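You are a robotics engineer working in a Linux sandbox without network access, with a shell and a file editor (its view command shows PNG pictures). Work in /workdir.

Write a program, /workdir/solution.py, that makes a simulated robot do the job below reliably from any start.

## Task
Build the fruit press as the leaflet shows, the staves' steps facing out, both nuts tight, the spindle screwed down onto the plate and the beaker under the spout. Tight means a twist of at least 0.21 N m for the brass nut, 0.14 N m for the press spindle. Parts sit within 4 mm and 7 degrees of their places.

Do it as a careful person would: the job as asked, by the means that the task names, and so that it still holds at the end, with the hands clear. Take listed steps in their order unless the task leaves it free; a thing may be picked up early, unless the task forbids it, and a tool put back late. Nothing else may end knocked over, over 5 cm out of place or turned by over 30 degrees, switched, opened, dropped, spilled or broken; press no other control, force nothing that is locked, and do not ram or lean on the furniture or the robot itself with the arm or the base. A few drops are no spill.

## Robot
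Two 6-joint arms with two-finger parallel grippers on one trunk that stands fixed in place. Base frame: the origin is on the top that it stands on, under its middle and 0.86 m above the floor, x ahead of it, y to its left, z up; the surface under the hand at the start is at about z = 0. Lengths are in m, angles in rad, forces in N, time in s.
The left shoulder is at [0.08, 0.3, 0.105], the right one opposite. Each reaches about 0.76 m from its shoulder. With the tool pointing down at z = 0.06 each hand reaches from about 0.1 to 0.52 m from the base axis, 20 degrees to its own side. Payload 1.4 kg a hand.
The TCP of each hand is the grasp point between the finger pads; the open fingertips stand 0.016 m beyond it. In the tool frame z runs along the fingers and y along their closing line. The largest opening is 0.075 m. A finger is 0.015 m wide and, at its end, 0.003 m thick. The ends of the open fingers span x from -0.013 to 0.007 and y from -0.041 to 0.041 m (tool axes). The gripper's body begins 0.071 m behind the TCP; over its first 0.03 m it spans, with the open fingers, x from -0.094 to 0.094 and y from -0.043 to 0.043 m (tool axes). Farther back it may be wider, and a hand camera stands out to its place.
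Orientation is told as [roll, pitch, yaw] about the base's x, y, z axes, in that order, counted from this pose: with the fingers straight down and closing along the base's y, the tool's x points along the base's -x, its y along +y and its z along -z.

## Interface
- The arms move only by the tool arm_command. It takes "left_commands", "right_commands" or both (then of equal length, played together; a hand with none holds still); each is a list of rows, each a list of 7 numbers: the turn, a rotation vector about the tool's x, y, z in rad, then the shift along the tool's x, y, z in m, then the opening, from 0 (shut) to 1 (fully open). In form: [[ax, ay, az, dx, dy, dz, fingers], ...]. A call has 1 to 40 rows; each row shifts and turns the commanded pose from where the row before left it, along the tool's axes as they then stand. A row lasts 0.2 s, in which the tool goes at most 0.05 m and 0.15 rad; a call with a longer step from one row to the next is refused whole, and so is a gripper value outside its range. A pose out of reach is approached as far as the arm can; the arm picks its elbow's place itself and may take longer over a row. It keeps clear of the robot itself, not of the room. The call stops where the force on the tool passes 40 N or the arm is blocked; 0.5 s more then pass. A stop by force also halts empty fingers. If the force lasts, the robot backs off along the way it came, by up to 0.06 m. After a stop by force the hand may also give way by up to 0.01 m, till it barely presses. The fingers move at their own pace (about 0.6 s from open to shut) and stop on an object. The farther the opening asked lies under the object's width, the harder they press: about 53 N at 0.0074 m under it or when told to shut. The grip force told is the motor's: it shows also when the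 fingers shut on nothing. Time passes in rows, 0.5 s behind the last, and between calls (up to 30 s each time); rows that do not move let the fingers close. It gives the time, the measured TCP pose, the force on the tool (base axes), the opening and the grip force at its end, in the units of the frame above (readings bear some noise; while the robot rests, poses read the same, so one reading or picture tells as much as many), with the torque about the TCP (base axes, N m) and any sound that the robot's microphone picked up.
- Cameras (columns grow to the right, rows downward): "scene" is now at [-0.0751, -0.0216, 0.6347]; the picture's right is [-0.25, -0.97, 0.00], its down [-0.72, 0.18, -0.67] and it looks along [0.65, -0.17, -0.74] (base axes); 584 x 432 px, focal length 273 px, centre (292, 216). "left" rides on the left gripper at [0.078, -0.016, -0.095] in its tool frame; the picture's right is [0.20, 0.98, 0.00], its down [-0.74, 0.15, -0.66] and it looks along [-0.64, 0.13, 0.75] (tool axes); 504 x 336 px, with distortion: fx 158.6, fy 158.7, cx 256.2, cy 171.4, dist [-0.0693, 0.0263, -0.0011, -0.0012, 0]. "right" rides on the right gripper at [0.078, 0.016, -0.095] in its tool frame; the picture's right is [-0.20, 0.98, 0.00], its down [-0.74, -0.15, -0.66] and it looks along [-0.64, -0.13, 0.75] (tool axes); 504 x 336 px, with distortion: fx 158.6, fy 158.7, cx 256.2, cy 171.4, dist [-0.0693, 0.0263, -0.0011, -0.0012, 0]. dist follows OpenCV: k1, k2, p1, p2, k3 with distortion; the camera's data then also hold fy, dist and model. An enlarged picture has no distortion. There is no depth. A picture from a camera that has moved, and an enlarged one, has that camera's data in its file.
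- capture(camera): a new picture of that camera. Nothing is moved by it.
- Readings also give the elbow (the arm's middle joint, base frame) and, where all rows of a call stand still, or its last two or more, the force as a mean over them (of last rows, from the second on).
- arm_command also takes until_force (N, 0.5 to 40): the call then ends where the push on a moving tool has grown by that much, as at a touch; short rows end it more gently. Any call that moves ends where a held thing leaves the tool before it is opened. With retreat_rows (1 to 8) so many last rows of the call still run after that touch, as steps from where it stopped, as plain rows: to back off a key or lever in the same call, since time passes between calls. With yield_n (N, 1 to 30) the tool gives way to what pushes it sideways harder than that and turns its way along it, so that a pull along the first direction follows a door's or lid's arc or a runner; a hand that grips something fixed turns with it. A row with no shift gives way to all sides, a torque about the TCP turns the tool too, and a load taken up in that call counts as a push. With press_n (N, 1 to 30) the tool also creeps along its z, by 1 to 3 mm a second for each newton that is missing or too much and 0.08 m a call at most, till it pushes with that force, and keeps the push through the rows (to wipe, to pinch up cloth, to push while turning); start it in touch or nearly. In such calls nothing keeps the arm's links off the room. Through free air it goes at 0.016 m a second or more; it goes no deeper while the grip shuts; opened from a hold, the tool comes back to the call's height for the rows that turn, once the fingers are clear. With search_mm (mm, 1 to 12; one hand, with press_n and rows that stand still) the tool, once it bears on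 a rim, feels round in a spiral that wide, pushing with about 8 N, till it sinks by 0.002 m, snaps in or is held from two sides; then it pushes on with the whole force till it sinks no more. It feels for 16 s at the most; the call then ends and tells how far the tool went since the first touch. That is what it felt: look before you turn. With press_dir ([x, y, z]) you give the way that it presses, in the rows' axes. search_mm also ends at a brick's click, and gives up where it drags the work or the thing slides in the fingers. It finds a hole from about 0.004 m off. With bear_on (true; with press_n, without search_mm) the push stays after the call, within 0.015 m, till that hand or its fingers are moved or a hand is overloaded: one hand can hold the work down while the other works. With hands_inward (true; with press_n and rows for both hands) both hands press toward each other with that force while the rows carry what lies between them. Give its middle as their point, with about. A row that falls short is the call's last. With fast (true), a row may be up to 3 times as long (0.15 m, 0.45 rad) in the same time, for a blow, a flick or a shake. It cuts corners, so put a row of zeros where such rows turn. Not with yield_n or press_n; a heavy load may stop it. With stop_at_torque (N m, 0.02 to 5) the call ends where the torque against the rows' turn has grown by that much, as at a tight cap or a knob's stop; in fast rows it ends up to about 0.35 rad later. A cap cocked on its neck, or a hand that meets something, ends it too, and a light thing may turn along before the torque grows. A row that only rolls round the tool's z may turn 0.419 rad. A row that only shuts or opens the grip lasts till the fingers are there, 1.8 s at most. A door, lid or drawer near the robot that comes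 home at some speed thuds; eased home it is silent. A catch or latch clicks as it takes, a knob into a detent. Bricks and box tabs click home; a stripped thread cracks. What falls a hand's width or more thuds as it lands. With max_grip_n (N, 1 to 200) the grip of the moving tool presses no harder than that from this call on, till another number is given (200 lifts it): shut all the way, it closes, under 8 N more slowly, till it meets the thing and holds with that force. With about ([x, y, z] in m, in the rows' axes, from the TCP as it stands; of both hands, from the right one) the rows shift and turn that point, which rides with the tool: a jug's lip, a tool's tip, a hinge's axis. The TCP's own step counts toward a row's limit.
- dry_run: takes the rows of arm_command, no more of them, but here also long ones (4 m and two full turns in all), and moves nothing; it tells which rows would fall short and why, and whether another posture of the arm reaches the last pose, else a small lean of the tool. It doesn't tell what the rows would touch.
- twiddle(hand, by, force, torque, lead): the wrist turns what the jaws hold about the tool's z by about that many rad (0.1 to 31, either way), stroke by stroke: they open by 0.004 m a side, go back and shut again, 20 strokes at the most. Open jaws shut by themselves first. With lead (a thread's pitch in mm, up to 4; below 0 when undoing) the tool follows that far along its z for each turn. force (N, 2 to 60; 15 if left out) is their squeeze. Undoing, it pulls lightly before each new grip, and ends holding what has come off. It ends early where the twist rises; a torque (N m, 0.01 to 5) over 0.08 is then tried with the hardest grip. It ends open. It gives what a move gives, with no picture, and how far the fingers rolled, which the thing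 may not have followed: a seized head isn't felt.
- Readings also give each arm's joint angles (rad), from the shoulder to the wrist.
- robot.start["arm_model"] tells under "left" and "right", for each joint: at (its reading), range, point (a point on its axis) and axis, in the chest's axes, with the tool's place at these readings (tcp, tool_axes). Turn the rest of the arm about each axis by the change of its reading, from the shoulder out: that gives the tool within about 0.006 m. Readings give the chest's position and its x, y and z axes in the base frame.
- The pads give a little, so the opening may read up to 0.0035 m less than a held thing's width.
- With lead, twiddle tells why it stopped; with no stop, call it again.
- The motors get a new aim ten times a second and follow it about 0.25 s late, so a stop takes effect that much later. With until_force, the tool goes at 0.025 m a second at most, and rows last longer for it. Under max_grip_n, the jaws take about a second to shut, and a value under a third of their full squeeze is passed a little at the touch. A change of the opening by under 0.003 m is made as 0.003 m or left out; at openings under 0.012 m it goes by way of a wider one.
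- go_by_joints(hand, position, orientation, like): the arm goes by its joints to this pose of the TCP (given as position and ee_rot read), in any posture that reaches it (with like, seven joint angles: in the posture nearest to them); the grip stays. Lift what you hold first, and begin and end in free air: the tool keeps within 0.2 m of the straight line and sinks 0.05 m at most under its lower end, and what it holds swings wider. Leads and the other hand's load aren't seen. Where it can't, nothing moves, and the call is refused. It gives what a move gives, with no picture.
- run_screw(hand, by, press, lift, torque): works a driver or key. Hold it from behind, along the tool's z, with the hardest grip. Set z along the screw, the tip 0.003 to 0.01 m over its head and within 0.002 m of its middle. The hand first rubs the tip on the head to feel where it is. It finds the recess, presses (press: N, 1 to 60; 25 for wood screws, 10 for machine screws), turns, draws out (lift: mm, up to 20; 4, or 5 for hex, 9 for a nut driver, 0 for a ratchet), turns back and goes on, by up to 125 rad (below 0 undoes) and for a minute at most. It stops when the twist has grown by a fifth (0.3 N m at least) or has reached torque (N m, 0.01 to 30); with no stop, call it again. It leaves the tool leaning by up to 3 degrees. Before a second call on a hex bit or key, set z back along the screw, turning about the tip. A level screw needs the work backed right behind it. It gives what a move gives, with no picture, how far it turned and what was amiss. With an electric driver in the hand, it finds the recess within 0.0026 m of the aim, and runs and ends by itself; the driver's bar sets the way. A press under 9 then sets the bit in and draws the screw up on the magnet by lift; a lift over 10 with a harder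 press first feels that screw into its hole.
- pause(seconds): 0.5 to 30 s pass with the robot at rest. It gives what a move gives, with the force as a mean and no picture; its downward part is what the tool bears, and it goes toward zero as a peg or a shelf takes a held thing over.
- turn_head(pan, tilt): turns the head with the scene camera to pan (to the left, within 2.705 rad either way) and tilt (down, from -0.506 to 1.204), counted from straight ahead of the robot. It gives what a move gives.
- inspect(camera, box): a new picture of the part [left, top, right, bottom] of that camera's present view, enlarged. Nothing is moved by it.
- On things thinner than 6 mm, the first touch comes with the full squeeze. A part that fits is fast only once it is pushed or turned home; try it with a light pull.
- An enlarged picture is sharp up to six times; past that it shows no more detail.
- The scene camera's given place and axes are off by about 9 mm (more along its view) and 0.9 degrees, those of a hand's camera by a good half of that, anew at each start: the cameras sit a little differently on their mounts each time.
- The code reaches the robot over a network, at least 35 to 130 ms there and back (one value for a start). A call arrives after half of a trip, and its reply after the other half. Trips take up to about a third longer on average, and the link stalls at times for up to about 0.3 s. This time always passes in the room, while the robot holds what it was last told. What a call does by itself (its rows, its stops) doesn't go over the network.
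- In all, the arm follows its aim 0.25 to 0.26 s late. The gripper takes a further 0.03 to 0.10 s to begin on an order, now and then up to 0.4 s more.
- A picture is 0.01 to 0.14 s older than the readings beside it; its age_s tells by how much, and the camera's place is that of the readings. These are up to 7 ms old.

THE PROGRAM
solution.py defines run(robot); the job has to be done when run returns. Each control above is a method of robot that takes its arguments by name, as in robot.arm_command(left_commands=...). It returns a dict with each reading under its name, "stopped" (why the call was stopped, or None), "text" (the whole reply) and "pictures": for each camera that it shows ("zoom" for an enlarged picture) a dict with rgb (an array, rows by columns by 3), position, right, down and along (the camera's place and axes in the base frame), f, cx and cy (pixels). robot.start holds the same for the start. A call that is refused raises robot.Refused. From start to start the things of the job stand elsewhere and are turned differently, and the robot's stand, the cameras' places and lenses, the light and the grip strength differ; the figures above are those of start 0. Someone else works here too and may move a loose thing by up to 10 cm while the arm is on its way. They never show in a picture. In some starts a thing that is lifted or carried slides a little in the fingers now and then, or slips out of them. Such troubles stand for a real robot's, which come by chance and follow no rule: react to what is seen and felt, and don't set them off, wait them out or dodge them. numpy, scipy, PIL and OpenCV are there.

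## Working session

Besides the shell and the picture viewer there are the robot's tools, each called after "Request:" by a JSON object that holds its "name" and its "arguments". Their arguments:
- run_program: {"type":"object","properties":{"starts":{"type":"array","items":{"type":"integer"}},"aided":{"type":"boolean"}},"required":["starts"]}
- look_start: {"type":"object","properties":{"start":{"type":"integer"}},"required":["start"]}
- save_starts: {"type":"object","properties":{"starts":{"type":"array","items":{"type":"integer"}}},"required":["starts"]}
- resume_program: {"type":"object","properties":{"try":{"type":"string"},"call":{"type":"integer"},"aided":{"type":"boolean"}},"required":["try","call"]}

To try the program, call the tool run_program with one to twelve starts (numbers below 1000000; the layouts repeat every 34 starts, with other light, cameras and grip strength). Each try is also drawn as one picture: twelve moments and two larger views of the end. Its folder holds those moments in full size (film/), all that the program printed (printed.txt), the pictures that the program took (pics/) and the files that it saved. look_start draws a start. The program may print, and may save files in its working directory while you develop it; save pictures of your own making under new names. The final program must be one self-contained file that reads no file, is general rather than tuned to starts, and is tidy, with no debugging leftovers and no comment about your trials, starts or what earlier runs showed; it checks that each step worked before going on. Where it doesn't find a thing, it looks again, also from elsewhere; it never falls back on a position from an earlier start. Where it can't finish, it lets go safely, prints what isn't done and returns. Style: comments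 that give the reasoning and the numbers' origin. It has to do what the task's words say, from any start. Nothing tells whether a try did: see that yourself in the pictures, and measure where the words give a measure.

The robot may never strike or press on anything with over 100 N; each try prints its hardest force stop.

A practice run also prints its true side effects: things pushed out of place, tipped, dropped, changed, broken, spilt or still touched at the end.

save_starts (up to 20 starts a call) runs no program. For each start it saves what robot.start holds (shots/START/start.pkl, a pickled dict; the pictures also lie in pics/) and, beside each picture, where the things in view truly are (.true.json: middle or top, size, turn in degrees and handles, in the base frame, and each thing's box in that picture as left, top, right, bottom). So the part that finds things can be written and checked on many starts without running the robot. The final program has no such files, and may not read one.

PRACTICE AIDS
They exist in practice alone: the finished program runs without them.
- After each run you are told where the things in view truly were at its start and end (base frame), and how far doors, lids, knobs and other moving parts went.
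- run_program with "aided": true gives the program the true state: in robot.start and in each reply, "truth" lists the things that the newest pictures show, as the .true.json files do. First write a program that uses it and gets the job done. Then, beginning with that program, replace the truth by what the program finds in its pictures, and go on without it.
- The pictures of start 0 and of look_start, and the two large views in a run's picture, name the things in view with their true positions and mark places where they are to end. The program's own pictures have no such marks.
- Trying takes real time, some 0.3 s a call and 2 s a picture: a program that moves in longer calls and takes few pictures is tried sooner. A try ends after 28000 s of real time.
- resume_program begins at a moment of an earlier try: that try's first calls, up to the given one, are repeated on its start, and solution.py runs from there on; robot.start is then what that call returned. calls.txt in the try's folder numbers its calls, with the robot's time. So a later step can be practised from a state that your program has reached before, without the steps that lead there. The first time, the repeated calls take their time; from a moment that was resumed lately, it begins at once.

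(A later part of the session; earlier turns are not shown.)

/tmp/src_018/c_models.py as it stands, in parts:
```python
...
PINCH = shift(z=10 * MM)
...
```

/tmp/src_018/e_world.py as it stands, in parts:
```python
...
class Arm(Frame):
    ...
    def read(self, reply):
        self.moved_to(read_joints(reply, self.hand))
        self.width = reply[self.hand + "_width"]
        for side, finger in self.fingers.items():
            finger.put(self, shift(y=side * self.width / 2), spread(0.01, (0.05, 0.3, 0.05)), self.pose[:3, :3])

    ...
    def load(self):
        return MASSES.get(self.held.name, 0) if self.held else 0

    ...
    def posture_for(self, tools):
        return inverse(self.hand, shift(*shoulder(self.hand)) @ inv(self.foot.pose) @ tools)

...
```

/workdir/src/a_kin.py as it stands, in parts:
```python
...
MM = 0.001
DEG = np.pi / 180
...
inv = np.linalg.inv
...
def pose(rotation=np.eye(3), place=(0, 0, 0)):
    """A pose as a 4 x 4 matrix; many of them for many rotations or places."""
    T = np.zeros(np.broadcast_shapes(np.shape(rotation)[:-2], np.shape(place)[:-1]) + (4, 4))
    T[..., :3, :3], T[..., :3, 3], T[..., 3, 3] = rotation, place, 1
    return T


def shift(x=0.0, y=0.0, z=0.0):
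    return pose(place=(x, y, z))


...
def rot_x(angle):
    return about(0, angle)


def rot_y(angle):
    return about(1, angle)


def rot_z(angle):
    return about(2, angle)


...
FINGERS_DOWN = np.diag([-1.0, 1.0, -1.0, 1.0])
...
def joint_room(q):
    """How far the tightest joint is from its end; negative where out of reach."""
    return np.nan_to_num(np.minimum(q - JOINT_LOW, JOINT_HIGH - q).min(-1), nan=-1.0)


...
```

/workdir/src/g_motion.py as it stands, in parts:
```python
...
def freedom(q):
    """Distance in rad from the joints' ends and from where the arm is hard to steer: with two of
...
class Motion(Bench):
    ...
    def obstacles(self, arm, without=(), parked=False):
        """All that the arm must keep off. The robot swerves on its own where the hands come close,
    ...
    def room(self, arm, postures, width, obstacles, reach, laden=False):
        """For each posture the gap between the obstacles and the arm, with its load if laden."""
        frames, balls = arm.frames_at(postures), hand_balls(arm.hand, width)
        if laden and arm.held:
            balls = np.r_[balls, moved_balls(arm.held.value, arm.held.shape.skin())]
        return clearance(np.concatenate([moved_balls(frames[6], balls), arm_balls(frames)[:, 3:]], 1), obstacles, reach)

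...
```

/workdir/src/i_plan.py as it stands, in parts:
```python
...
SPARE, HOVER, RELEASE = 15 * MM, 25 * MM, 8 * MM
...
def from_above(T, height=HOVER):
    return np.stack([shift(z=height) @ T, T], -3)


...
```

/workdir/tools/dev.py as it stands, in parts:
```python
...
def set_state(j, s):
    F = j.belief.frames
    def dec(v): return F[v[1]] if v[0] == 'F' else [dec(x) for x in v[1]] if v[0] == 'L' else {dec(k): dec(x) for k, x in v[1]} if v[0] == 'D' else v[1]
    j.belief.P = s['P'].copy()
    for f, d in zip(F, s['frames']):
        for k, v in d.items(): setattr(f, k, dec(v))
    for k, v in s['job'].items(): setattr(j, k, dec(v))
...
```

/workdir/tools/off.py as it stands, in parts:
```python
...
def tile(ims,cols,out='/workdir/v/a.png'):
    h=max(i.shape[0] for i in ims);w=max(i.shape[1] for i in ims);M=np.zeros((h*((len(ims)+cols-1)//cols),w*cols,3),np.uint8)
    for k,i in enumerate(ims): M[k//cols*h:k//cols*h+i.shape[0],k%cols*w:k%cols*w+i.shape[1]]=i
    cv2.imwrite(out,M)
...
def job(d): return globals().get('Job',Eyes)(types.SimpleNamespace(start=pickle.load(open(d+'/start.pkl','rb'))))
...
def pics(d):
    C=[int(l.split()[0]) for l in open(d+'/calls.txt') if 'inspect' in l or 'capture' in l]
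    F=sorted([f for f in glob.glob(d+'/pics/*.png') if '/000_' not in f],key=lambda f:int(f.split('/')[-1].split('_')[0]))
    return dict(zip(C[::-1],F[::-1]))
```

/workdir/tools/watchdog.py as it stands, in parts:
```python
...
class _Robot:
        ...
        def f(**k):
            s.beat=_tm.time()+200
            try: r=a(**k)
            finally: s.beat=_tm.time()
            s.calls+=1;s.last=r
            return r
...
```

```bash
cd /workdir && cat tools/off.py; ls runs/020_start22/trouble* runs/020_start23/trouble* runs/020_start27/trouble* | tr '\n' ' '; rm -f v/a.png; python - <<'E'
import cv2,numpy as np,glob
ims=[]
for s,c in ((22,1370),(23,1318),(27,1658)):
    fs=sorted(glob.glob('/workdir/runs/020_start%d/pics/*.png'%s),key=lambda f:int(f.split('/')[-1].split('_')[0]))
    k={22:1120,23:1066,27:1339}[s]
    sel=[f for f in fs if k-5<=int(f.split('/')[-1].split('_')[0])<=k][-3:]
    print(sel)
    ims.append(np.hstack([cv2.resize(cv2.imread(f),(500,350)) for f in sel]))
cv2.imwrite('/workdir/v/a.png',np.vstack(ims))
E
```

```text
import sys,glob,json,pickle,time,types
for f in sorted(glob.glob('/workdir/src/[a-z]_*.py')): exec(compile(open(f).read(),f,'exec'))
np.set_printoptions(precision=1,suppress=True,linewidth=200)
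def pic(f): return dict({k:np.array(v) for k,v in json.load(open(f[:-3]+'json')).items()},rgb=cv2.imread(f)[...,::-1])
def start(k): return types.SimpleNamespace(start=pickle.load(open(f'/workdir/shots/{k}/start.pkl','rb')))
def truth(k): return [t for c in('scene','left','right') for t in json.load(open(f'/workdir/shots/{k}/pics/000_{c}.true.json'))['things']]
def draw(B,v,s=1,gain=1.2,things=None):
    im=cv2.resize(cv2.convertScaleAbs(v.rgb[...,::-1],alpha=gain),None,fx=s,fy=s,interpolation=cv2.INTER_CUBIC)
    for o,_,t in B.belief.sights([v],things or [t for t in B.fixed+B.parts if t.found],0):
        for u in (o.uv+.5)*s-.5: cv2.circle(im,tuple(np.rint(u*8).astype(int)),6,(0,0,255),-1,cv2.LINE_AA,3)
    return im
def tile(ims,cols,out='/workdir/v/a.png'):
    h=max(i.shape[0] for i in ims);w=max(i.shape[1] for i in ims);M=np.zeros((h*((len(ims)+cols-1)//cols),w*cols,3),np.uint8)
    for k,i in enumerate(ims): M[k//cols*h:k//cols*h+i.shape[0],k%cols*w:k%cols*w+i.shape[1]]=i
    cv2.imwrite(out,M)
def rect(V,F,lim,s,grid=10):
    x,y=np.meshgrid(np.arange(lim[0],lim[1],1/s),np.arange(lim[3],lim[2],-1/s));o=0
    for v in V:
        X=apply(inv(v.camera.pose)@F,np.stack([x,y,0*x],-1)*MM);uv=v.pixels(X).astype('f4');o=np.where(v.holds(X,1)[...,None],cv2.remap(v.rgb,uv[...,0],uv[...,1],cv2.INTER_CUBIC),o)
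    o=o[...,::-1].clip(0,255).astype('u1');g=o.copy()
    for a in range(-1000,1000,grid):
        c=(255,255,0) if a%(5*grid) else (0,0,255);u,w=int((a-lim[0])*s),int((lim[3]-a)*s);cv2.line(g,(u,0),(u,9999),c);cv2.line(g,(0,w),(9999,w),c)
        if a%(grid*(1 if grid*s>=30 else 5))==0:
            for im in(o,g): cv2.putText(im,str(a),(u-8,10),0,.33,(0,255,255));cv2.putText(im,str(a),(0,w+3),0,.33,(0,255,255))
    return cv2.addWeighted(o,.75,g,.25,0)
_d=open('/workdir/tools/dev.py').read();exec(_d[_d.index('def state_of'):_d.index('def mark')])
U=np.array([1/DEG]*3+[1e3]*3)
def job(d): return globals().get('Job',Eyes)(types.SimpleNamespace(start=pickle.load(open(d+'/start.pkl','rb'))))
def look(j,d,n):
    s=pickle.load(open(d+'/look_%04d.pkl'%n,'rb'));set_state(j,s);F=j.belief.frames
    return [View(pic(pics(d)[c]),j.cameras[name]) for c,name in s['views']],[F[i] for i in s['wanted']],[F[i] for i in s['others']]
def looks(d): return [int(f[-8:-4]) for f in sorted(glob.glob(d+'/look_*.pkl'))]
@functools.lru_cache(50)
def pics(d):
    C=[int(l.split()[0]) for l in open(d+'/calls.txt') if 'inspect' in l or 'capture' in l]
    F=sorted([f for f in glob.glob(d+'/pics/*.png') if '/000_' not in f],key=lambda f:int(f.split('/')[-1].split('_')[0]))
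    return dict(zip(C[::-1],F[::-1]))
runs/020_start22/trouble_1073.pkl runs/020_start22/trouble_1116.pkl runs/020_start22/trouble_1120.pkl runs/020_start22/trouble_1122.pkl runs/020_start22/trouble_1124.pkl runs/020_start22/trouble_1126.pkl runs/020_start22/trouble_1128.pkl runs/020_start22/trouble_1284.pkl runs/020_start23/trouble_1010.pkl runs/020_start23/trouble_1052.pkl runs/020_start23/trouble_1059.pkl runs/020_start23/trouble_1067.pkl runs/020_start23/trouble_1075.pkl runs/020_start23/trouble_1085.pkl runs/020_start23/trouble_1093.pkl runs/020_start23/trouble_1231.pkl runs/020_start27/trouble_1282.pkl runs/020_start27/trouble_1334.pkl runs/020_start27/trouble_1339.pkl runs/020_start27/trouble_1341.pkl runs/020_start27/trouble_1343.pkl runs/020_start27/trouble_1347.pkl runs/020_start27/trouble_1351.pkl runs/020_start27/trouble_1487.pkl []Traceback (most recent call last):
  File "<stdin>", line 8, in <module>
    return _nx.concatenate(arrs, 1, dtype=dtype, casting=casting)
           ~~~~~~~~~~~~~~~^^^^^^^^^^^^^^^^^^^^^^^^^^^^^^^^^^^^^^^
ValueError: need at least one array to concatenate
```

```bash
cd /workdir && rm -f v/a.png; cat > tools/t50.py <<'E'
exec(open('/workdir/tools/off.py').read())
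ims=[]
for s,k in ((22,1120),(23,1066),(27,1339)):
    d='/workdir/runs/020_start%d'%s;P=pics(d)
    cs=[c for c in sorted(P) if k-8<=c<=k+1][-3:];print(cs)
    ims+=[cv2.resize(cv2.imread(P[c]),(500,350)) for c in cs]
tile(ims,3)
E
python tools/t50.py
```

```text
[1117, 1120, 1121]
[1065, 1066, 1067]
[1336, 1339, 1340]
```

```bash
cd /workdir && grep -n -A22 "def trunk_shape" src/c_models.py; grep -n -A28 "def hand_balls" src/*.py | cut -d- -f3- ; grep -n -A14 "def arm_balls" src/*.py | cut -d- -f3-; grep -n -A14 "def mat_shape" src/c_models.py | cut -d- -f2-;  grep -n -A12 "def nut_shape" src/c_models.py | cut -d- -f2-
```

```text
181:def trunk_shape(berth):
182-    """The head's pole and the arms' feet, in the base frame; the feet are larger by the berth."""
183-    s = Shape()
184-    s.tube(45, 0, 130, seen=False)
185-    s.hull([(x + dx, y, z) for x, z in ((0, 0), (-80, 640)) for dx in (-25, 25) for y in (-25, 25)])
186-    s.box(-130, -30, -90, 90, 580, 690, seen=False)
187-    for k in (1, -1):
188-        s.box(35 - berth, 85 + berth, k * (199 - berth), k * (401 + berth), 0, 34 + berth, seen=False)
189-        s.tube(50 + berth, 0, 90, at=(60, k * 300), seen=False)
190-        s.tube(50 + berth / 2, 0, 128 + berth, at=(60, k * 300), seen=False)
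191-    return s
192-
193-
194-# A finger's sections in the tool's axes: z, x of its flared and of its straight edge,
195-# and y of its inner and outer face beyond half the opening.
196-FINGER = np.array([(16, -6.5, 5.5, 0, 2.8), (0, -19.5, 5.5, 0, 5.5), (-10, -28, 5.5, 0.3, 7.3), (-35, -55, 6, 1.5, 17.6),
197-                   (-45, -75, 6.5, 2, 21.5), (-52, -95, 7, 2.5, 24), (-71, -95, 8, 3, 24)])
198-# The place between the pads where things are held, 6 mm from the fingertips.
199-PINCH = shift(z=10 * MM)
200-
201-
202-def finger_shape(side):
203-    s = Shape(1.0)
src/c_models.py:244:def hand_balls(hand, width):
    finger = FINGER_BALLS + [0, width / 2, 0, 0]
    camera = MM * np.array([[86, -17 * SIDE[hand], -104, 23], [70, -10 * SIDE[hand], -117, 16]])
    return np.r_[finger, finger * [1, -1, 1, 1], BODY_BALLS, camera]


def arm_balls(frames):
    return np.stack([np.concatenate([frames[link][..., :3, :] @ (*place, 1),
                                     np.full(frames[0].shape[:-2] + (1,), radius)], -1)
                     for link, place, radius in ARM_BALLS], -2)


def moved_balls(T, balls):
    """The balls for each of the poses T."""
    centres = balls[:, :3] @ np.swapaxes(T[..., :3, :3], -1, -2) + T[..., None, :3, 3]
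    return np.concatenate([centres, np.broadcast_to(balls[:, 3:], centres.shape[:-1] + (1,))], -1)


def clearance(balls, obstacles, reach, bench=0.0):
    """For each set of balls, the least gap to the bench and to obstacles, a list of (shape, pose)."""
    flat = balls.reshape(-1, 4)
    gaps = np.minimum(flat[:, 2] - flat[:, 3] - bench, reach)
    low, high = (flat[:, :3] - flat[:, 3:] - reach).T.copy(), (flat[:, :3] + flat[:, 3:] + reach).T.copy()
    for shape, T in obstacles:
        corners = apply(T, shape.corners())
        a, b = corners.min(0), corners.max(0)
        near = np.flatnonzero((low[2] < b[2]) & (low[0] < b[0]) & (high[0] > a[0]) & (low[1] < b[1]) & (high[1] > a[1]))
        if len(near):
            gaps[near] = np.minimum(gaps[near], shape.distance(apply(inv(T), flat[near, :3]), flat[near, 3], reach))
src/c_models.py:250:def arm_balls(frames):
    return np.stack([np.concatenate([frames[link][..., :3, :] @ (*place, 1),
                                     np.full(frames[0].shape[:-2] + (1,), radius)], -1)
                     for link, place, radius in ARM_BALLS], -2)


def moved_balls(T, balls):
    """The balls for each of the poses T."""
    centres = balls[:, :3] @ np.swapaxes(T[..., :3, :3], -1, -2) + T[..., None, :3, 3]
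    return np.concatenate([centres, np.broadcast_to(balls[:, 3:], centres.shape[:-1] + (1,))], -1)


def clearance(balls, obstacles, reach, bench=0.0):
    """For each set of balls, the least gap to the bench and to obstacles, a list of (shape, pose)."""
    flat = balls.reshape(-1, 4)
53:def mat_shape(side):
    s = Shape(5)
    s.slab(-223.3, 66.4, -134.5, 134.5, 0, MAT_TOP, 2)
    if side == "left":
        for x in (-47.6, -24.5, 19.4, 42.5):
            s.box(x, x + 5.4, -118, 118, MAT_TOP, 24, seen=False)
            s.loop([(x, -118), (x + 5.4, -118), (x + 5.4, 118), (x, 118)], 24)
        for y in (7, 66):
            s.box(-202, -91, y, y + 7, MAT_TOP, 20, seen=False)
    else:
        x, y, top = HOLDER
        s.spacing = 2.5
        s.box(x - 16.8, x + 16.8, y - 16.8, y + 16.8, MAT_TOP, top)
        s.solids.pop()
        for a in range(45, 360, 90):
125:def nut_shape():
    """A fluted band over a narrower collar."""
    s = Shape(1.5)
    s.tube(14.1, 3.5, NUT_HEIGHT, bore=4)
    s.tube(12, 0, 3.5, bore=4, seen=False)
    s.circle(12, 0)
    s.circle(4, 0)
    s.ripple = 5 * MM
    return s


def spindle_shape():
    """Its origin is its tip. The knob has six lobes and bevelled faces."""
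```

View /workdir/v/a.png

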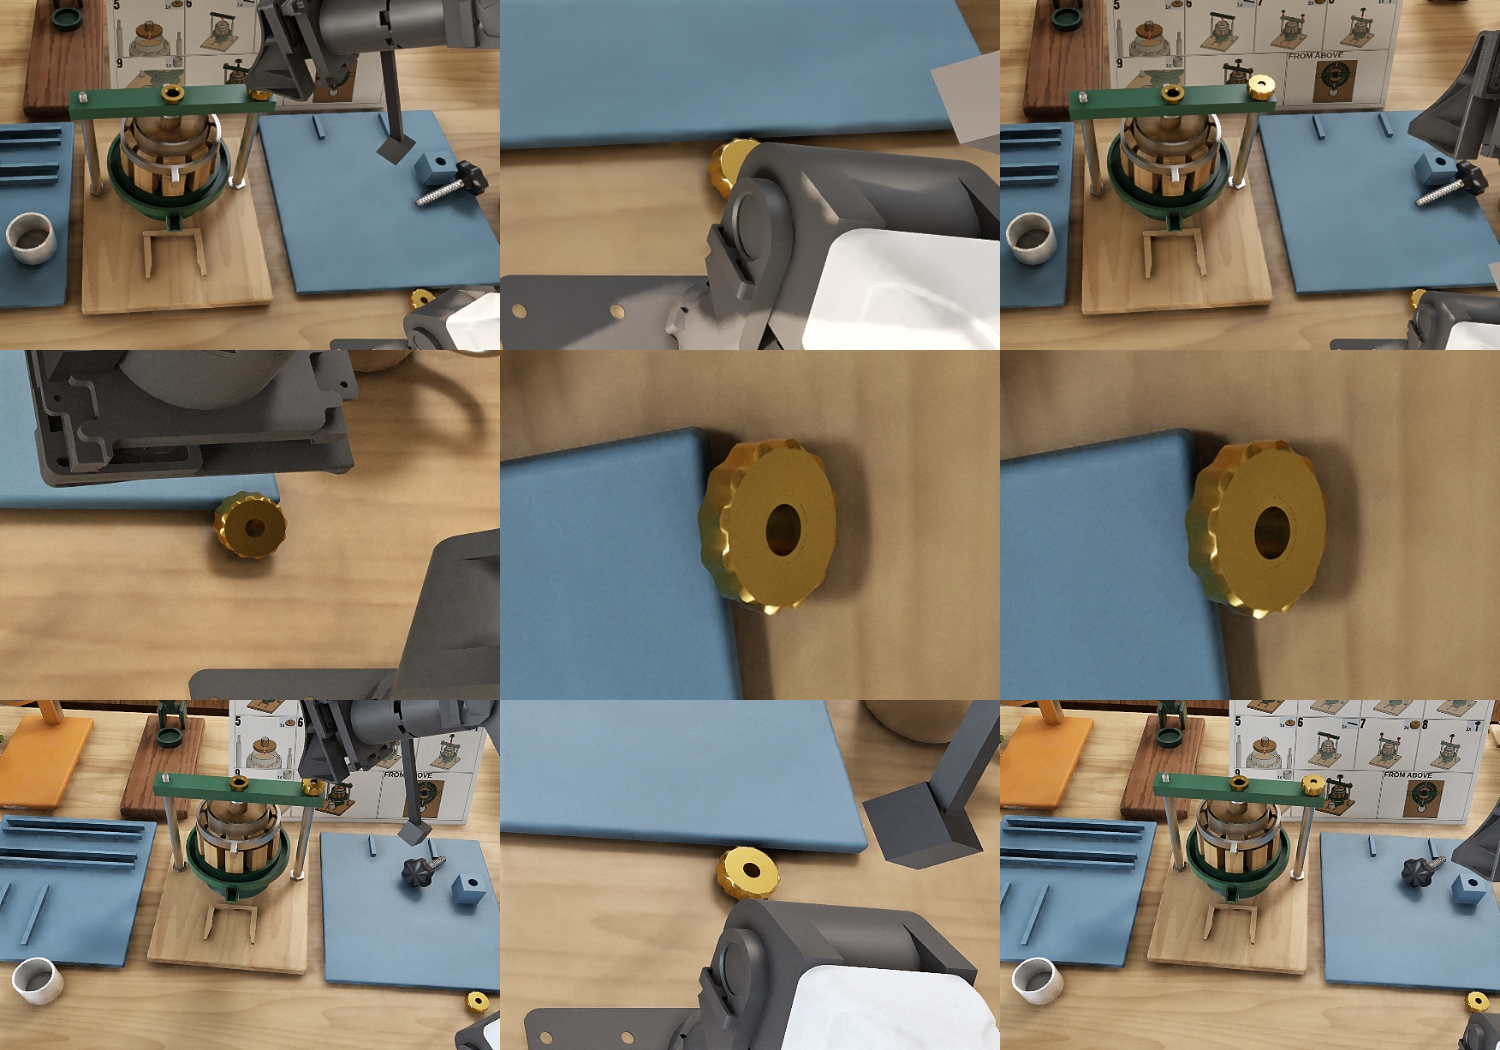

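```bash
cd /workdir && sed -n 95,193p src/a_kin.py; sed -n 200,243p src/c_models.py
```

```text
def yaw_of(T):
    return np.arctan2(T[1, 0] - T[0, 1], T[0, 0] + T[1, 1])


def wrapped(angle):
    return (angle + np.pi) % (2 * np.pi) - np.pi


# ---------------------------------------------------------------- the arms' geometry

# Link lengths and joint ranges are those of robot.start["arm_model"], without its idle third joint.
SIDE = {"left": 1, "right": -1}
UPPER_ARM, FOREARM, WRIST = 0.264, (-0.06, 0.0, 0.245), 0.0742
TOOL = np.array([0.044, 0.0, 0.166])
JOINT_LOW = np.array([-2.583, -1.536, 0.035, -1.536, 0.035, -2.059])
JOINT_HIGH = np.array([3.019, 2.059, 3.054, 1.536, 3.107, 2.059])
FINGERS_DOWN = np.diag([-1.0, 1.0, -1.0, 1.0])
# Link, rough mass in kg and its place. Only the shape of the sag matters: its size is measured.
LINK_MASSES = [(1, 1.47, (0, 0, 0.13)), (2, 0.98, (-0.054, 0, 0.12)), (3, 0.47, (0, 0, 0.055)),
               (4, 0.4, (0, 0, 0.03)), (5, 0.6, (0, 0, 0.085))]


def shoulder(hand):
    return np.array([0.06, 0.3 * SIDE[hand], 0.105])


def links(hand, q, foot=None):
    """Poses of the six links and the tool; q may hold many postures."""
    s, q = SIDE[hand], np.moveaxis(np.asarray(q), -1, 0)
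    steps = [(shift(*shoulder(hand)) if foot is None else foot) @ rot_z(-s * q[0]), shift(0.02) @ rot_y(q[1]),
             shift(z=UPPER_ARM) @ rot_y(q[2]), shift(*FOREARM) @ rot_y(q[3]),
             shift(z=WRIST) @ rot_x(s * (np.pi / 2 - q[4])), rot_z(-s * q[5]), shift(*TOOL)]
    return list(itertools.accumulate(steps, np.matmul))


def forward(hand, q):
    return links(hand, q)[-1]


def inverse(hand, T):
    """The elbow-up posture for each tool pose, NaN where the arm is too short."""
    s, R = SIDE[hand], T[..., :3, :3]
    x, y, z = np.moveaxis(T[..., :3, 3] - R @ TOOL - shoulder(hand), -1, 0)
    heading = np.arctan2(y, x)
    M = rot_z(-heading)[..., :3, :3] @ R
    pitch = (np.arctan2(M[..., 0, 2], M[..., 2, 2]) + 1) % (2 * np.pi) - 1
    r, z = np.hypot(x, y) - 0.02 - WRIST * np.sin(pitch), z - WRIST * np.cos(pitch)
    a, b = UPPER_ARM, norm(FOREARM)
    cosine = (r * r + z * z - a * a - b * b) / (2 * a * b)
    bend = np.arccos(np.where(abs(cosine) < 1, cosine, np.nan))
    lift = np.arctan2(r, z) - np.arctan2(b * np.sin(bend), a + b * np.cos(bend))
    elbow = bend + np.arctan2(-FOREARM[0], FOREARM[2])
    return np.stack([-s * heading, lift, elbow, pitch - lift - elbow,
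                     np.pi / 2 + s * np.arcsin(np.clip(M[..., 1, 2], -1, 1)),
                     -s * np.arctan2(M[..., 1, 0], M[..., 1, 1])], -1)


def joint_room(q):
    """How far the tightest joint is from its end; negative where out of reach."""
    return np.nan_to_num(np.minimum(q - JOINT_LOW, JOINT_HIGH - q).min(-1), nan=-1.0)


def joint_axes(hand, frames):
    s = SIDE[hand]
    return np.array([k * F[..., :3, i] for F, i, k in zip(frames, (2, 1, 1, 1, 0, 2), (-s, 1, 1, 1, -s, -s))])


def arm_jacobian(hand, frames):
    """The tool's nudge for a turn of each joint."""
    axes = joint_axes(hand, frames)
    return np.c_[axes, np.cross(axes, frames[6][:3, 3] - np.array([F[:3, 3] for F in frames[:6]]))].T


def gravity_torques(hand, q, load=0.0):
    frames = links(hand, q)
    axes, origins = joint_axes(hand, frames), np.array([F[..., :3, 3] for F in frames[:6]])
    torques = np.zeros(axes.shape[:-1])
    for link, mass, place in LINK_MASSES + [(5, load, TOOL)]:
        arm = frames[link][..., :3, :] @ (*place, 1) - origins
        torques[:link + 1] += 9.81 * mass * (axes[..., 1] * arm[..., 0] - axes[..., 0] * arm[..., 1])[:link + 1]
    return np.moveaxis(torques, 0, -1)


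def read_pose(reply, hand):
    rotation = Rotation.from_euler("xyz", reply[hand + "_ee_rot"]).as_matrix()
    return pose(rotation, reply[hand + "_position"]) @ FINGERS_DOWN


def read_joints(reply, hand):
    """The joint readings, refined by the tool's position, which is told with finer steps."""
    q = np.delete(np.array(reply[hand + "_joint angles"], float), 2)
    frames = links(hand, q)
    J = arm_jacobian(hand, frames)[3:]
    miss = np.array(reply[hand + "_position"]) - frames[6][:3, 3]
    return q + J.T @ np.linalg.solve(J @ J.T + 0.01 * np.eye(3), miss)




def finger_shape(side):
    s = Shape(1.0)
    for a, b in zip(FINGER, FINGER[1:]):
        s.hull([(x, side * y, z) for z, x0, x1, y0, y1 in (a, b) for x in (x0, x1) for y in (y0, y1)])
    for a, b in (((5.6, 3.1, 15), (5.5, 6.95, -8)), ((5.5, 8.85, -13), (5.5, 15.65, -30)),
                 ((5.6, 0.5, 16.35), (5.6, 1.8, 16.35)), ((-8.2, 0, 14), (-23.3, 0, -5))):
        s.line(np.multiply(a, (1, side, 1)), np.multiply(b, (1, side, 1)))
    return s


def palm_shape(mount):
    """What the hand hides, with a few mm to spare: its body, its camera and the camera's bracket."""
    s = Shape()
    s.box(-95, 9, -52, 52, -88, -62, seen=False)
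    s.hull(apply(mount, np.array(list(itertools.product((-14, 14), (-14, 14), (-27, -1)))) * MM) / MM)
    s.hull([(x, share * mount[1, 3] / MM + y, z + depth) for x, share, z in ((-20, 0, -125), (85, 1.1, -110))
            for y in (-7, 7) for depth in (-7, 7)])
    return s


def finger_balls():
    """Balls (x, y, z, radius) that cover the finger on the +y side; roomier away from its tip."""
    balls = []
    for z in (16, 13, 10, 7, 4, 0, -4, -8, -13, -18, -24, -30, -37, -45, -53, -62, -70):
        x0, x1, y0, y1 = (np.interp(-z, -FINGER[:, 0], column) for column in FINGER.T[1:])
        xs = np.linspace(x0, x1, int((x1 - x0) / np.interp(-z, (-16, 70), (3, 12))) + 2)
        room = np.interp(-z, (-10, 60), (0, 4))
        balls += [(x, y1, z, room) for x in xs] + [(x, y0, z, room) for x in (*xs[:-1:2], x1)]
    return np.array(balls) * MM


FINGER_BALLS = finger_balls()
BODY_BALLS = MM * np.array([(x, y, -79, 13) for x in range(-87, 4, 15) for y in (-33, -16, 0, 16, 33)]
                           + [(-81, 0, -100, 20)] + [(-44, 0, z, 36) for z in (-110, -135, -160, -185)]
                           + [(x, 0, -120, 12) for x in range(0, 70, 14)])
# Link, place and radius of the balls that cover the rest of the arm.
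ARM_BALLS = ([(1, (0, 0, z), 0.05 if z < 0.1 else 0.06) for z in (0, 0.06, 0.13, 0.2, 0.264)]
             + [(2, (-0.06, 0, z), 0.045) for z in (0.03, 0.08, 0.13, 0.18)]
             + [(3, (0, 0, 0), 0.055), (3, (-0.04, 0, 0.035), 0.045), (3, (-0.035, 0, WRIST), 0.042),
                (3, (-0.075, 0, WRIST), 0.043)])
```

```bash
cd /workdir && cat src/j_hands.py; grep -n -A95 "^class Arm" src/e_world.py | cut -d- -f2-
```

```text
# ---------------------------------------------------------------- picking and placing

# Going down, the loaded joints keep sliding, so nearly the whole sideways miss can be made up.
STEER = np.array([0.5, 0.5, 0.5, 0.9, 0.9, 1.0])
# A part is brought to so high over its opening. If it is so far to the side, it cannot be in it.
ABOVE, ASTRAY = 18 * MM, 7 * MM


class Hands(Planner):
    def grasp(self, arm, thing, grip):
        def tool(height):
            return shift(z=height) @ thing.pose @ grip.tool

        self.park(self.other(arm))
        self.rise(arm)
        arm.opening = grip.width + self.spare()
        self.travel(arm, arm.posture_for(tool(HOVER)))
        self.unsettle(thing, 0.3)
        self.watch([thing], thing.corners(), ["scene", arm.hand])
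        for height in (HOVER, 0.015, 0.007) if norm(self.miss(arm, tool(0))[3:5]) > 5 * MM else (0.015, 0.007):
            self.slide(arm, tool(height), PINCH, gain=STEER)
        self.watch([thing], thing.corners(), [arm.hand])
        self.slide(arm, tool(0.5 * MM), PINCH, gain=STEER)
        self.settle(arm, tool(0), PINCH, 1.2 * MM)
        self.shut(arm, thing, grip.width)
        thing.down, arm.held = -thing.pose[2, :3], thing
        # The pads centre and square the part; along them it stays where it was.
        slip = gap(PINCH, inv(arm.pose) @ tool(0) @ PINCH) * [0, 1, 0, 1, 0, 1]
        thing.put(arm, nudged(PINCH, slip) @ inv(grip.tool @ PINCH), spread(0.8, 0.4))

    def pick(self, arm, thing, grip):
        self.grasp(arm, thing, grip)
        lifted = shift(z=HOVER) @ arm.pose
        self.send(arm, self.guided(arm, [arm.pose, *between(arm.pose, lifted, 0.012)]))
        for _ in range(2):
            if self.miss(arm, lifted)[5] > 12 * MM:
                self.lift(arm, lifted)
        if self.miss(arm, lifted)[5] > HOVER - 5 * MM:
            self.let_go(arm, None, SPARE)
            raise Trouble("the %s does not come up" % thing.name)
        self.check_hold(arm)

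    def shut(self, arm, thing, width, force=200):
        """A light grip may halt early, at the first finger's touch."""
        self.send(arm, [0.0], max_grip_n=force)
        if not -6 * MM < arm.width - width < (3.5 if force > 50 else 9) * MM or arm.width < 0.8 * MM:
            self.lost.append(thing)
            raise Trouble("the fingers missed the %s" % thing.name)

    def check_hold(self, arm):
        thing = arm.held
        if arm.width < 0.8 * MM:
            raise Trouble("the %s has slipped out" % thing.name)
        self.unsettle(thing, 1)
        self.watch([thing], thing.corners(), ["scene", arm.hand])

    def let_go(self, arm, parent, spare):
        thing = arm.held
        thing.hand_to(parent)
        arm.held = None
        self.unsettle(thing, 0.7)
        self.send(arm, [arm.eased(8 * MM), arm.width + spare + MM])
        arm.strain(2)
        self.rise(arm)

    def regain(self, arm):
        """Find a part again that has swung round between the pads; False if it does not show."""
        thing, pinch = arm.held, arm.pose @ PINCH
        self.attend(self.other(arm), pinch[:3, 3], 0.2)
        views = self.views_of(cloud(pinch[:3, 3], 1.5 * thing.shape.radius()), [thing])
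        swings = pinch @ rot_y(np.arange(-96, 97, 12) * DEG) @ inv(PINCH) @ thing.value
        shows = bool(views) and self.best_fit(thing, views, [(T, spread(5, 5)) for T in swings]) > SEEN
        thing.found = True
        thing.hand_to(arm)
        self.park(self.other(arm))
        return shows

    def set_down(self, arm, place, seen=True):
        thing = arm.held
        self.travel(arm, arm.posture_for(place[0] @ inv(thing.value)))
        if seen:
            self.check_hold(arm)
        for height in (0.016, 0.009, 0.004):
            self.slide(arm, shift(z=height) @ place[-1] @ inv(thing.value), thing.value, gain=STEER)
        self.settle(arm, shift(z=0.004) @ place[-1] @ inv(thing.value), thing.value, 3 * MM)
        behind = 0.0
        for _ in range(10):
            behind += self.sink(arm, shift(z=-3 * MM), PINCH, 2 * MM)
            if behind > 3.5 * MM:
                break
        if seen and (thing.pose - place[-1])[2] @ np.r_[thing.shape.middle(), 1] > 6 * MM:
            raise Trouble("the %s meets something on its way down" % thing.name)
        self.let_go(arm, None, SPARE)
        self.watch([thing], thing.corners(), ["scene", arm.hand])

    def watch_joint(self, arm, point, slip):
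        """Place the held thing and the stand exactly, around the point where they are to meet."""
        thing = arm.held
        if arm.width < 0.8 * MM:
            raise Trouble("the %s has slipped out" % thing.name)
        self.unsettle(thing, slip)
        self.watch([self.stand, thing], np.r_[thing.corners(), cloud((thing.pose @ point)[:3, 3] - 0.01 * UP, 0.022)])

    def line_up(self, arm, tool, point, tolerance, attempt):
        """Bring the point of the held thing just over its opening; tool(h) has it h above the mouth.
        Later attempts bring the other hand's camera close and, should the pictures mislead, try to each side."""
        thing, aside = arm.held, shift(*polar((0.6 + 0.3 * attempt) * MM * (attempt > 1), 137 * attempt))
        for h in (11 * MM, 6.5 * MM):
            self.slide(arm, aside @ tool(h), thing.value @ point, gain=STEER)
        if attempt % 3 == 1:
            self.attend(self.other(arm), (thing.pose @ point)[:3, 3], 0.18, other=arm.camera)
        self.watch_joint(arm, point, 0.2)
        self.slide(arm, aside @ tool(3 * MM), thing.value @ point, gain=STEER)
        self.settle(arm, aside @ tool(2.5 * MM), thing.value @ point, tolerance)

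    def insert(self, arm, path, point, depth, tolerance):
        """Put a point of the held thing that deep into its opening. path(h) is the thing's pose in
        the stand's axes while the point is h above the opening's mouth."""
        thing = arm.held

        def tool(h):
            return self.stand.pose @ path(h) @ inv(thing.value)

        def height():
            return -self.miss(arm, tool(0), thing.value @ point)[5]

        def left():
            return depth + height()

        def astray():
            return self.miss(arm, tool(height()), thing.value @ point)

        def down(by, stride, swing=0.0):
            # A push bends the wrist, which would cock the part if it were not righted as it goes.
            here = thing.pose @ point
            righting = nudged(here, 0.6 * astray() * (height() < caught)) @ inv(here)
            return self.sink(arm, tool(height() - by) @ inv(tool(height())) @ righting, thing.value @ point, stride, swing)

        caught, attempt, jams = -min(3 * MM, 0.6 * depth), 0, 0
        for _ in range(11):
            if height() > caught:
                self.line_up(arm, tool, point, tolerance, attempt)
                down(height() + min(depth, 6 * MM), 2 * MM)
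                attempt += 1
            if height() > caught:
                down(min(left() + MM, 8 * MM), 4 * MM, 6 * MM)
            stuck = [False]
            while len(stuck) < 8 and sum(stuck) < 3 and height() < caught and left() > 0.5 * MM:
                stuck.append(down(min(left() + 3 * MM, 0.016), 4 * MM, 5 * MM * stuck[-1]) > 4.5 * MM)
            arm.strain(3)
            self.unsettle(self.stand, 0.15)
            self.watch_joint(arm, point, 0.6)
            if height() < caught and norm(astray()[3:]) > ASTRAY:
                raise Trouble("the %s has gone down beside its opening" % thing.name)
            jams += height() < caught
            if height() < caught and (left() < 1.8 * MM or jams > 4):
                # The staves give way sideways, so what is between or round them has to be centred.
                for _ in range(3):
                    if norm(astray()[3:]) > tolerance + 0.5 * MM:
                        self.slide(arm, shift(*astray()[3:5], MM) @ arm.pose)
                return
        raise Trouble("the %s does not go in" % thing.name)


243:class Arm(Frame):
    """The frame of a tool as it truly lies. Postures are true joint angles unless called readings."""

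    def __init__(self, belief, hand, start):
        self.foot = Frame(belief, None, nudged(shift(*shoulder(hand)), FOOT), FOOT_SPREAD)
        super().__init__(belief, None, np.r_[np.zeros(6), SAG, np.zeros(6)], np.r_[OFFSET, SAG_SPREAD, PLAY])
        self.hand, self.readings, self.slack = hand, read_joints(start, hand), np.zeros(6)
        self.mount = inv(forward(hand, self.readings)) @ camera_pose(start["pictures"][hand])
        self.camera = Frame(belief, self, self.mount, spread(0.6, 4.5))
        self.fingers = {side: Thing(belief, "finger", finger_shape(side)) for side in (1, -1)}
        self.palm, self.held = palm_shape(self.mount), None
        self.read(start)
        self.aim, self.opening = read_pose(start, hand), self.width
        self.barred = np.full((1, 6), 9.0)

    def read(self, reply):
        self.moved_to(read_joints(reply, self.hand))
        self.width = reply[self.hand + "_width"]
        for side, finger in self.fingers.items():
            finger.put(self, shift(y=side * self.width / 2), spread(0.01, (0.05, 0.3, 0.05)), self.pose[:3, :3])

    def moved_to(self, readings):
        kept = np.exp(-norm(readings - self.readings) / 0.25)
        play, P = slice(self.where.stop - 6, self.where.stop), self.belief.P
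        P[play] *= kept
        P[:, play] *= kept
        P[play, play] += np.diag(PLAY ** 2) * (1 - kept ** 2)
        self.value = np.r_[self.value[:12], self.value[12:] * kept]
        self.slack = self.slack_after(readings - self.readings)
        self.readings, self.torques = readings, self.weight_on_joints(readings)

    def slack_after(self, turns):
        return np.clip(self.slack - turns, -TRAILING_SLACK, TRAILING_SLACK)

    def load(self):
        return MASSES.get(self.held.name, 0) if self.held else 0

    def weight_on_joints(self, readings):
        return gravity_torques(self.hand, readings, self.load())

    def strain(self, times):
        """A touch or a load bends the joints unseen, by so many times their play."""
        play = slice(self.where.stop - 6, self.where.stop)
        self.belief.P[play, play] += np.diag((times * PLAY) ** 2)

    def error(self, torques):
        return (self.value[:6] + self.value[6:12] * torques + self.value[12:]
                + self.slack + LOADED_SLACK * np.tanh(torques / 0.03))

    def readings_at(self, postures):
        return postures - self.error(self.weight_on_joints(postures - self.error(self.torques)))

    def aims_along(self, postures):
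        """The commands under which the arm passes these postures, for all its friction and its load."""
        leads = [np.zeros(6)]
        for step in np.diff(postures, axis=0, prepend=[self.posture]):
            leads.append(np.clip(leads[-1] + step, -FRICTION, FRICTION))
        droop = (self.weight_on_joints(postures) - gravity_torques(self.hand, postures)) / STIFFNESS
        return list(forward(self.hand, self.readings_at(postures) - droop + leads[1:]))

    def lead(self):
        """The nudge by which the command is ahead of the tool's reading."""
        return gap(forward(self.hand, self.readings), self.aim)

    def eased(self, limit):
        """The command with its lead cut to this length, and 6 cm more for each kg that it has to bear.
        A turn counts by the 0.2 m from wrist to tool."""
        lead, limit = self.lead(), limit + 0.06 * self.load()
        return nudged(forward(self.hand, self.readings), lead * limit / max(limit, norm(lead[3:]), 0.2 * norm(lead[:3])))

    def posture_for(self, tools):
        return inverse(self.hand, shift(*shoulder(self.hand)) @ inv(self.foot.pose) @ tools)

    def frames_at(self, postures):
        return links(self.hand, postures, self.foot.pose)

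    @property
    def posture(self):
        return self.readings + self.error(self.torques)

    @property
    def frames(self):
        return remembered_links(self.hand, tuple(self.posture), tuple(self.foot.pose.flat))

    @property
    def pose(self):
        return self.frames[6]

    def move(self, step):
        self.value = self.value + step

    def jacobian(self):
        J = carried(self.foot.jacobian(), (self.pose - self.foot.pose)[:3, 3])
        by_joint = arm_jacobian(self.hand, self.frames)
        J[:, self.where] = np.c_[by_joint, by_joint * self.torques, by_joint]
        return J
```

```bash
cd /workdir && cat > tools/t51.py <<'E'
exec(open('/workdir/tools/off.py').read())
rng=np.random.default_rng(0)
for s,k in ((22,1122),(23,1067),(27,1341)):
    d='/workdir/runs/020_start%d'%s;j=job(d);set_state(j,pickle.load(open(d+'/trouble_%d.pkl'%k,'rb')))
    t=[n for n in j.nuts if n not in j.seats][0]
    print(s,t.pose[:3,3]*1e3,'in mat',(inv(j.mats[1].pose)@t.pose)[:3,3]*1e3,t.pose[:3,2]*100)
    N=40000
    h,ti,sk,z,back=rng.uniform(0,360,N),rng.uniform(-150,150,N),rng.uniform(-20,20,N)*(rng.random(N)<.5),rng.uniform(7,14,N),rng.uniform(0,0.001,N)
    G=pose(place=np.c_[0*z,0*z,z]*MM)@rot_z(h*DEG)@rot_y(-ti*DEG)@rot_x(sk*DEG)@FINGERS_DOWN@inv(PINCH)
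    for arm in j.arms.values():
        q=arm.posture_for(from_above(t.pose@G) if 0 else np.stack([shift(z=HOVER)@t.pose@G,t.pose@G],1))
        fr=freedom(q).min(1);ok=fr>0.05;print(' ',arm.hand,'free',ok.sum(),'joint only',(joint_room(q).min(1)>0.05).sum())
        for berth in (25,10,0):
            j.berth=berth;O=j.obstacles(arm,[t],True);w=0.0282+0.006
            if not ok.any(): continue
            R=lambda O:np.concatenate([j.room(arm,x,w,O,4*MM) for x in np.array_split(q[ok].reshape(-1,6),1+ok.sum()//200)]).reshape(-1,2).min(1)>0
            b=R([]);a=R(O[:-2]);tr=R(O[-2:-1]);ot=R(O[-1:]);al=a&tr&ot
            print('   berth',berth,'bench',b.sum(),'things',a.sum(),'trunk',tr.sum(),'other',ot.sum(),'all',al.sum(),'noskew',(al&(sk[ok]==0)).sum())
            if berth<25:
              for i in np.flatnonzero(ok)[al][:4]: print('      tilt %.0f skew %.0f z %.1f free %.2f'%(ti[i],sk[i],z[i],fr[i]),'dir',(t.pose@G[i])[:3,2]*100,'close',(t.pose@G[i])[:3,1]*100,np.round(q[i,1],2)*10)
E
time python tools/t51.py
```

```text
22 [ 139.4 -319.3   -1.2] in mat [-241.3  -10.5   -1.2] [-1.8 -8.9 99.6]
  left free 2489 joint only 2675
   berth 25 bench 81 things 0 trunk 0 other 0 all 0 noskew 0
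   berth 10 bench 81 things 0 trunk 0 other 0 all 0 noskew 0
   berth 0 bench 81 things 0 trunk 1 other 0 all 0 noskew 0
  right free 13912 joint only 14387
   berth 25 bench 3096 things 676 trunk 0 other 3096 all 0 noskew 0
   berth 10 bench 3096 things 676 trunk 83 other 3096 all 0 noskew 0
   berth 0 bench 3096 things 676 trunk 372 other 3096 all 2 noskew 2
      tilt -24 skew -0 z 13.6 free 0.29 dir [-37.9  15.2 -91.3] close [17.3 98.1  9.1] [-2.6  0.3 24.2 11.3 15.3 -1.1]
      tilt -25 skew -0 z 13.6 free 0.28 dir [-39.1  16.7 -90.5] close [20.7 97.4  9.1] [-2.8  0.5 24.1 11.3 15.2 -1. ]
23 [ 166.3 -234.3    5.3] in mat [-229.2 -116.8    5.3] [-65.2 -10.5  75.1]
  left free 4514 joint only 4889
   berth 25 bench 435 things 337 trunk 112 other 0 all 0 noskew 0
   berth 10 bench 435 things 337 trunk 154 other 0 all 0 noskew 0
   berth 0 bench 435 things 337 trunk 186 other 0 all 0 noskew 0
  right free 10963 joint only 12062
   berth 25 bench 1779 things 703 trunk 390 other 1779 all 78 noskew 29
   berth 10 bench 1779 things 703 trunk 551 other 1779 all 148 noskew 50
      tilt -61 skew -5 z 13.5 free 0.30 dir [-32.8  -9.5 -94. ] close [-14.5  98.8  -4.9] [ 3.9  0.2 23.6 11.2 15.3  2.4]
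      tilt -59 skew 17 z 13.7 free 0.26 dir [-18.  -44.4 -87.8] close [-63.2  73.6 -24.3] [ 7.8  1.5 23.1 11.6 17.5  1.6]
      tilt -61 skew 0 z 14.0 free 0.30 dir [-31.5 -11.6 -94.2] close [-21.3  97.6  -4.9] [ 4.2  0.2 23.6 11.2 15.4  2.1]
      tilt -28 skew -19 z 12.0 free 0.39 dir [ 25.3 -26.8 -93. ] close [ -5.6  95.5 -29.1] [ 8.6 -4.1 25.8 10.3 19.3  7.7]
   berth 0 bench 1779 things 703 trunk 691 other 1779 all 182 noskew 66
      tilt -47 skew -0 z 12.7 free 0.39 dir [ -8.6 -10.8 -99. ] close [-25.1  96.4  -8.3] [ 5.1 -2.2 24.8 10.3 16.1  2.7]
      tilt -61 skew -5 z 13.5 free 0.30 dir [-32.8  -9.5 -94. ] close [-14.5  98.8  -4.9] [ 3.9  0.2 23.6 11.2 15.3  2.4]
      tilt -59 skew 17 z 13.7 free 0.26 dir [-18.  -44.4 -87.8] close [-63.2  73.6 -24.3] [ 7.8  1.5 23.1 11.6 17.5  1.6]
      tilt -46 skew -0 z 11.7 free 0.41 dir [ -7.4  -3.3 -99.7] close [-18.   98.4  -1.9] [ 4.4 -2.8 25.1 10.1 15.6  2.6]
27 [ 164.1 -324.1   -0.4] in mat [-242.7  -66.2   -0.4] [-2.6 -7.2 99.7]
  left free 2347 joint only 2500
   berth 25 bench 69 things 8 trunk 0 other 0 all 0 noskew 0
   berth 10 bench 69 things 8 trunk 12 other 0 all 0 noskew 0
   berth 0 bench 69 things 8 trunk 27 other 0 all 0 noskew 0
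  right free 13611 joint only 14073
   berth 25 bench 4274 things 1225 trunk 417 other 4274 all 0 noskew 0
   berth 10 bench 4274 things 1225 trunk 1438 other 4274 all 2 noskew 0
      tilt -28 skew -6 z 13.3 free 0.26 dir [-45.2   5.  -89.1] close [13.3 99.1 -1.2] [-2.1  1.3 23.3 11.7 16.2 -0.6]
      tilt -29 skew 0 z 14.0 free 0.24 dir [-46.2  13.3 -87.7] close [14.1 98.7  7.6] [-2.6  1.6 23.1 11.8 15.7 -1.4]
   berth 0 bench 4274 things 1225 trunk 2291 other 4274 all 39 noskew 20
      tilt 7 skew -10 z 11.1 free 0.21 dir [-17.9  12.4 -97.6] close [ 65.7 -72.4 -21.2] [-7.  -4.4 26.  12.1 16.  17. ]
      tilt 14 skew 3 z 13.9 free 0.34 dir [ 20.9  23.8 -94.8] close [-52.7  84.5   9.6] [ -4.9  -6.6  26.5  10.9  12.6 -10.2]
      tilt -8 skew -0 z 13.2 free 0.27 dir [ 12.2  17.7 -97.7] close [ 74.  -67.2  -2.9] [-11.   -6.   27.   11.5  13.9  12. ]
      tilt 14 skew -3 z 10.8 free 0.12 dir [-18.2  -5.8 -98.2] close [ 67.3 -73.5  -8.2] [-4.7 -5.7 26.3 12.3 17.1 19.3]
real	1m47.047s
user	3m7.577s
sys	0m3.081s
```

```bash
cd /workdir && echo 25; grep -E "SEAT nut|TIGHTEN" runs/020_start25/log.txt | cut -c1-200; tail -5 runs/020_start25/log.txt | cut -c1-200; echo 30; grep -E "TROUBLE|SEARCH stave|MISSING" runs/020_start30/log.txt | cut -c1-130 | head -24; echo 29;  grep -E "TROUBLE" runs/020_start29/log.txt | cut -c1-130; echo 28; grep -E "TROUBLE|MISSING" runs/020_start28/log.txt | cut -c1-110; echo 31; grep -E "TROUBLE|MISSING" runs/020_start31/log.txt | cut -c1-110
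```

```text
25
1033 1087/1604/115 SEAT nut [  0.6  -0.1 -80.5   0.1  -0.1   7. ]
1173 1396/2288/118 TIGHTEN nut 1.0:0.09 2.3:0.34 3.7:0.26 5.0:0.26 6.3:0.52 6.6:0.27 8.2:0.41 9.1:0.27 10.4:0.35 11.6:0.26 13.4:0.30 14.6:0.27 16.4:0.36 17.6:0.24 19.1:0.28 20.6:0.13 22.6:0.07 24.2:0.
1256 1478/2435/129 SEAT nut [  0.8   0.1 -20.9  -0.7   0.5   7.3]
1373 1766/2988/133 TIGHTEN nut 0.9:0.18 2.9:0.21 4.0:0.20 6.0:0.28 7.3:0.50 7.8:0.38 9.1:0.38 10.3:0.44 11.3:0.70 11.4:0.46 11.9:0.49 12.6:0.58 12.6:0.49 13.6:0.67 13.7:0.54 14.3:0.58 14.3:0.60 14.4:0
1512 2051/3572/140 TIGHTEN spindle 1.4:0.19 3.2:0.24 4.5:0.30 5.7:0.23 6.9:0.23 8.5:0.33 9.6:0.96 9.6:0.68 9.6:0.50
1569 2097/3642/146 look slr  stand 0.70/1319 | 0.64 0.61 0.68 0.72 0.62 0.66 0.67 0.72 0.65 0.50 0.76 0.62 0.41 0.48 [ 0.  0.  0.  0.  0. -0.]
1569 2097/3643/146 TROUBLE the nut has left its place
1572 2097/3645/147 look slr  stand 0.70/1317 | 0.62 0.61 0.68 0.71 0.63 0.65 0.68 0.71 0.65 0.50 0.76 0.61 0.41 0.43 [ 0.  0.  0.  0.  0. -0.]
1572 2097/3645/147 TROUBLE the nut has left its place
1573 2104/3646/147 MARK end [289, 147]
30
570 591/845/76 TROUBLE the left arm was stopped: stopped in row 14 (left hand): the held thing left the tool; the commanded pose i
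586 596/864/87 SEARCH stave 12 0.60 [430.3   2.   25.7] lean 90
590 612/876/89 SEARCH stave 2 0.30 [430.3   2.   25.7] lean 90
596 624/886/90 SEARCH stave 2 0.46 [331.9 219.6  25.9] lean 92
600 628/891/92 SEARCH stave 2 0.18 [331.9 219.6  25.9] lean 92
606 634/900/95 SEARCH stave 4 0.20 [331.9 219.6  25.9] lean 92
612 640/907/97 SEARCH stave 4 0.32 [331.9 219.6  25.9] lean 92
616 645/913/99 SEARCH stave 2 0.33 [331.9 219.6  25.9] lean 92
620 651/920/101 SEARCH stave 2 0.57 [400.1 232.   20.3] lean 88
624 656/925/103 SEARCH stave 2 0.19 [400.1 232.   20.3] lean 88
629 668/937/105 SEARCH stave 2 0.44 [425.8 206.9  26.4] lean 92
633 672/942/106 SEARCH stave 2 0.25 [425.8 206.9  26.4] lean 92
641 682/956/111 SEARCH stave 6 0.18 [425.8 206.9  26.4] lean 92
647 690/965/114 SEARCH stave 4 0.12 [425.8 206.9  26.4] lean 92
653 696/973/117 SEARCH stave 4 0.41 [328.4 215.6  23.7] lean 90
657 702/980/119 SEARCH stave 2 0.30 [328.4 215.6  23.7] lean 90
661 707/986/120 SEARCH stave 2 0.15 [328.4 215.6  23.7] lean 90
665 712/992/123 SEARCH stave 2 0.25 [328.4 215.6  23.7] lean 90
669 720/1000/125 SEARCH stave 2 0.43 [307.6  12.8  31.3] lean 91
672 728/1007/126 SEARCH stave 1 0.49 [334.5 -18.9  12.7] lean 91
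704 764/1051/129 look s MISSING spindle 0.30/123 |  [-0. -0.  0.  0.  0. -0.]
753 812/1110/134 TROUBLE no grip takes the stave to its place
760 824/1121/136 SEARCH stave 2 0.14 [346.3 -10.7  10.7] lean 90
772 824/1137/146 SEARCH stave 12 0.48 [446.    1.4   8.6] lean 1
29
656 696/1032/81 TROUBLE the stave does not go in
848 877/1319/87 TROUBLE the stave does not go in
1288 1289/1928/112 TROUBLE the left arm was stopped: stopped in row 4 (left hand): the held thing left the tool; the commanded pos
1612 1764/2839/136 TROUBLE the right arm was stopped: stopped in row 12 (right hand): the torque grew by the amount asked; the com
1823 2141/3580/153 TROUBLE the left arm was stopped: stopped in row 10 (left hand): the torque grew by the amount asked; the comma
1994 2456/4203/161 TROUBLE the left arm was stopped: stopped in row 6 (left hand): the torque grew by the amount asked; the comman
28
143 189/328/59 look s MISSING nut 0.06/84 |  [ 0. -0. -0.  0. -0. -0.]
363 393/600/75 look s MISSING nut 0.45/66 |  [-0. -0. -0.  0.  0.  0.]
512 536/777/84 TROUBLE the fingers missed the stave
588 611/869/90 look s MISSING nut 0.38/39 |  [-0.  0. -0. -0.  0.  0.]
686 705/982/95 look s MISSING nut 0.36/74 |  [-0.  0.  0.  0. -0.  0.]
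781 804/1121/102 look s MISSING nut 0.36/31 |  [-0. -0. -0.  0.  0. -0.]
827 846/1178/106 look s MISSING nut 0.43/57 |  [-0.  0. -0.  0.  0. -0.]
1160 1326/2151/132 TROUBLE the right arm was stopped: stopped in row 7 (right hand): the torque grew by the am
1368 1695/2911/148 TROUBLE the left arm was stopped: stopped in row 14 (left hand): the torque grew by the amo
1415 1732/3021/150 TROUBLE no grip takes the spindle to its place
1561 2006/3514/159 TROUBLE the right arm was stopped: stopped in row 4 (right hand): the torque grew by the am
31
623 672/970/89 TROUBLE the fingers missed the stave
900 962/1375/110 look s MISSING spindle 0.27/123 |  [ 0. -0.  0.  0. -0.  0.]
1161 1375/2127/127 TROUBLE the left arm was stopped: stopped in row 10 (left hand): the torque grew by the amo
1396 1759/2964/143 TROUBLE the left arm was stopped: stopped in row 12 (left hand): the torque grew by the amo
1629 2132/3744/161 TROUBLE the left arm was stopped: stopped in row 12 (left hand): the torque grew by the amo
```

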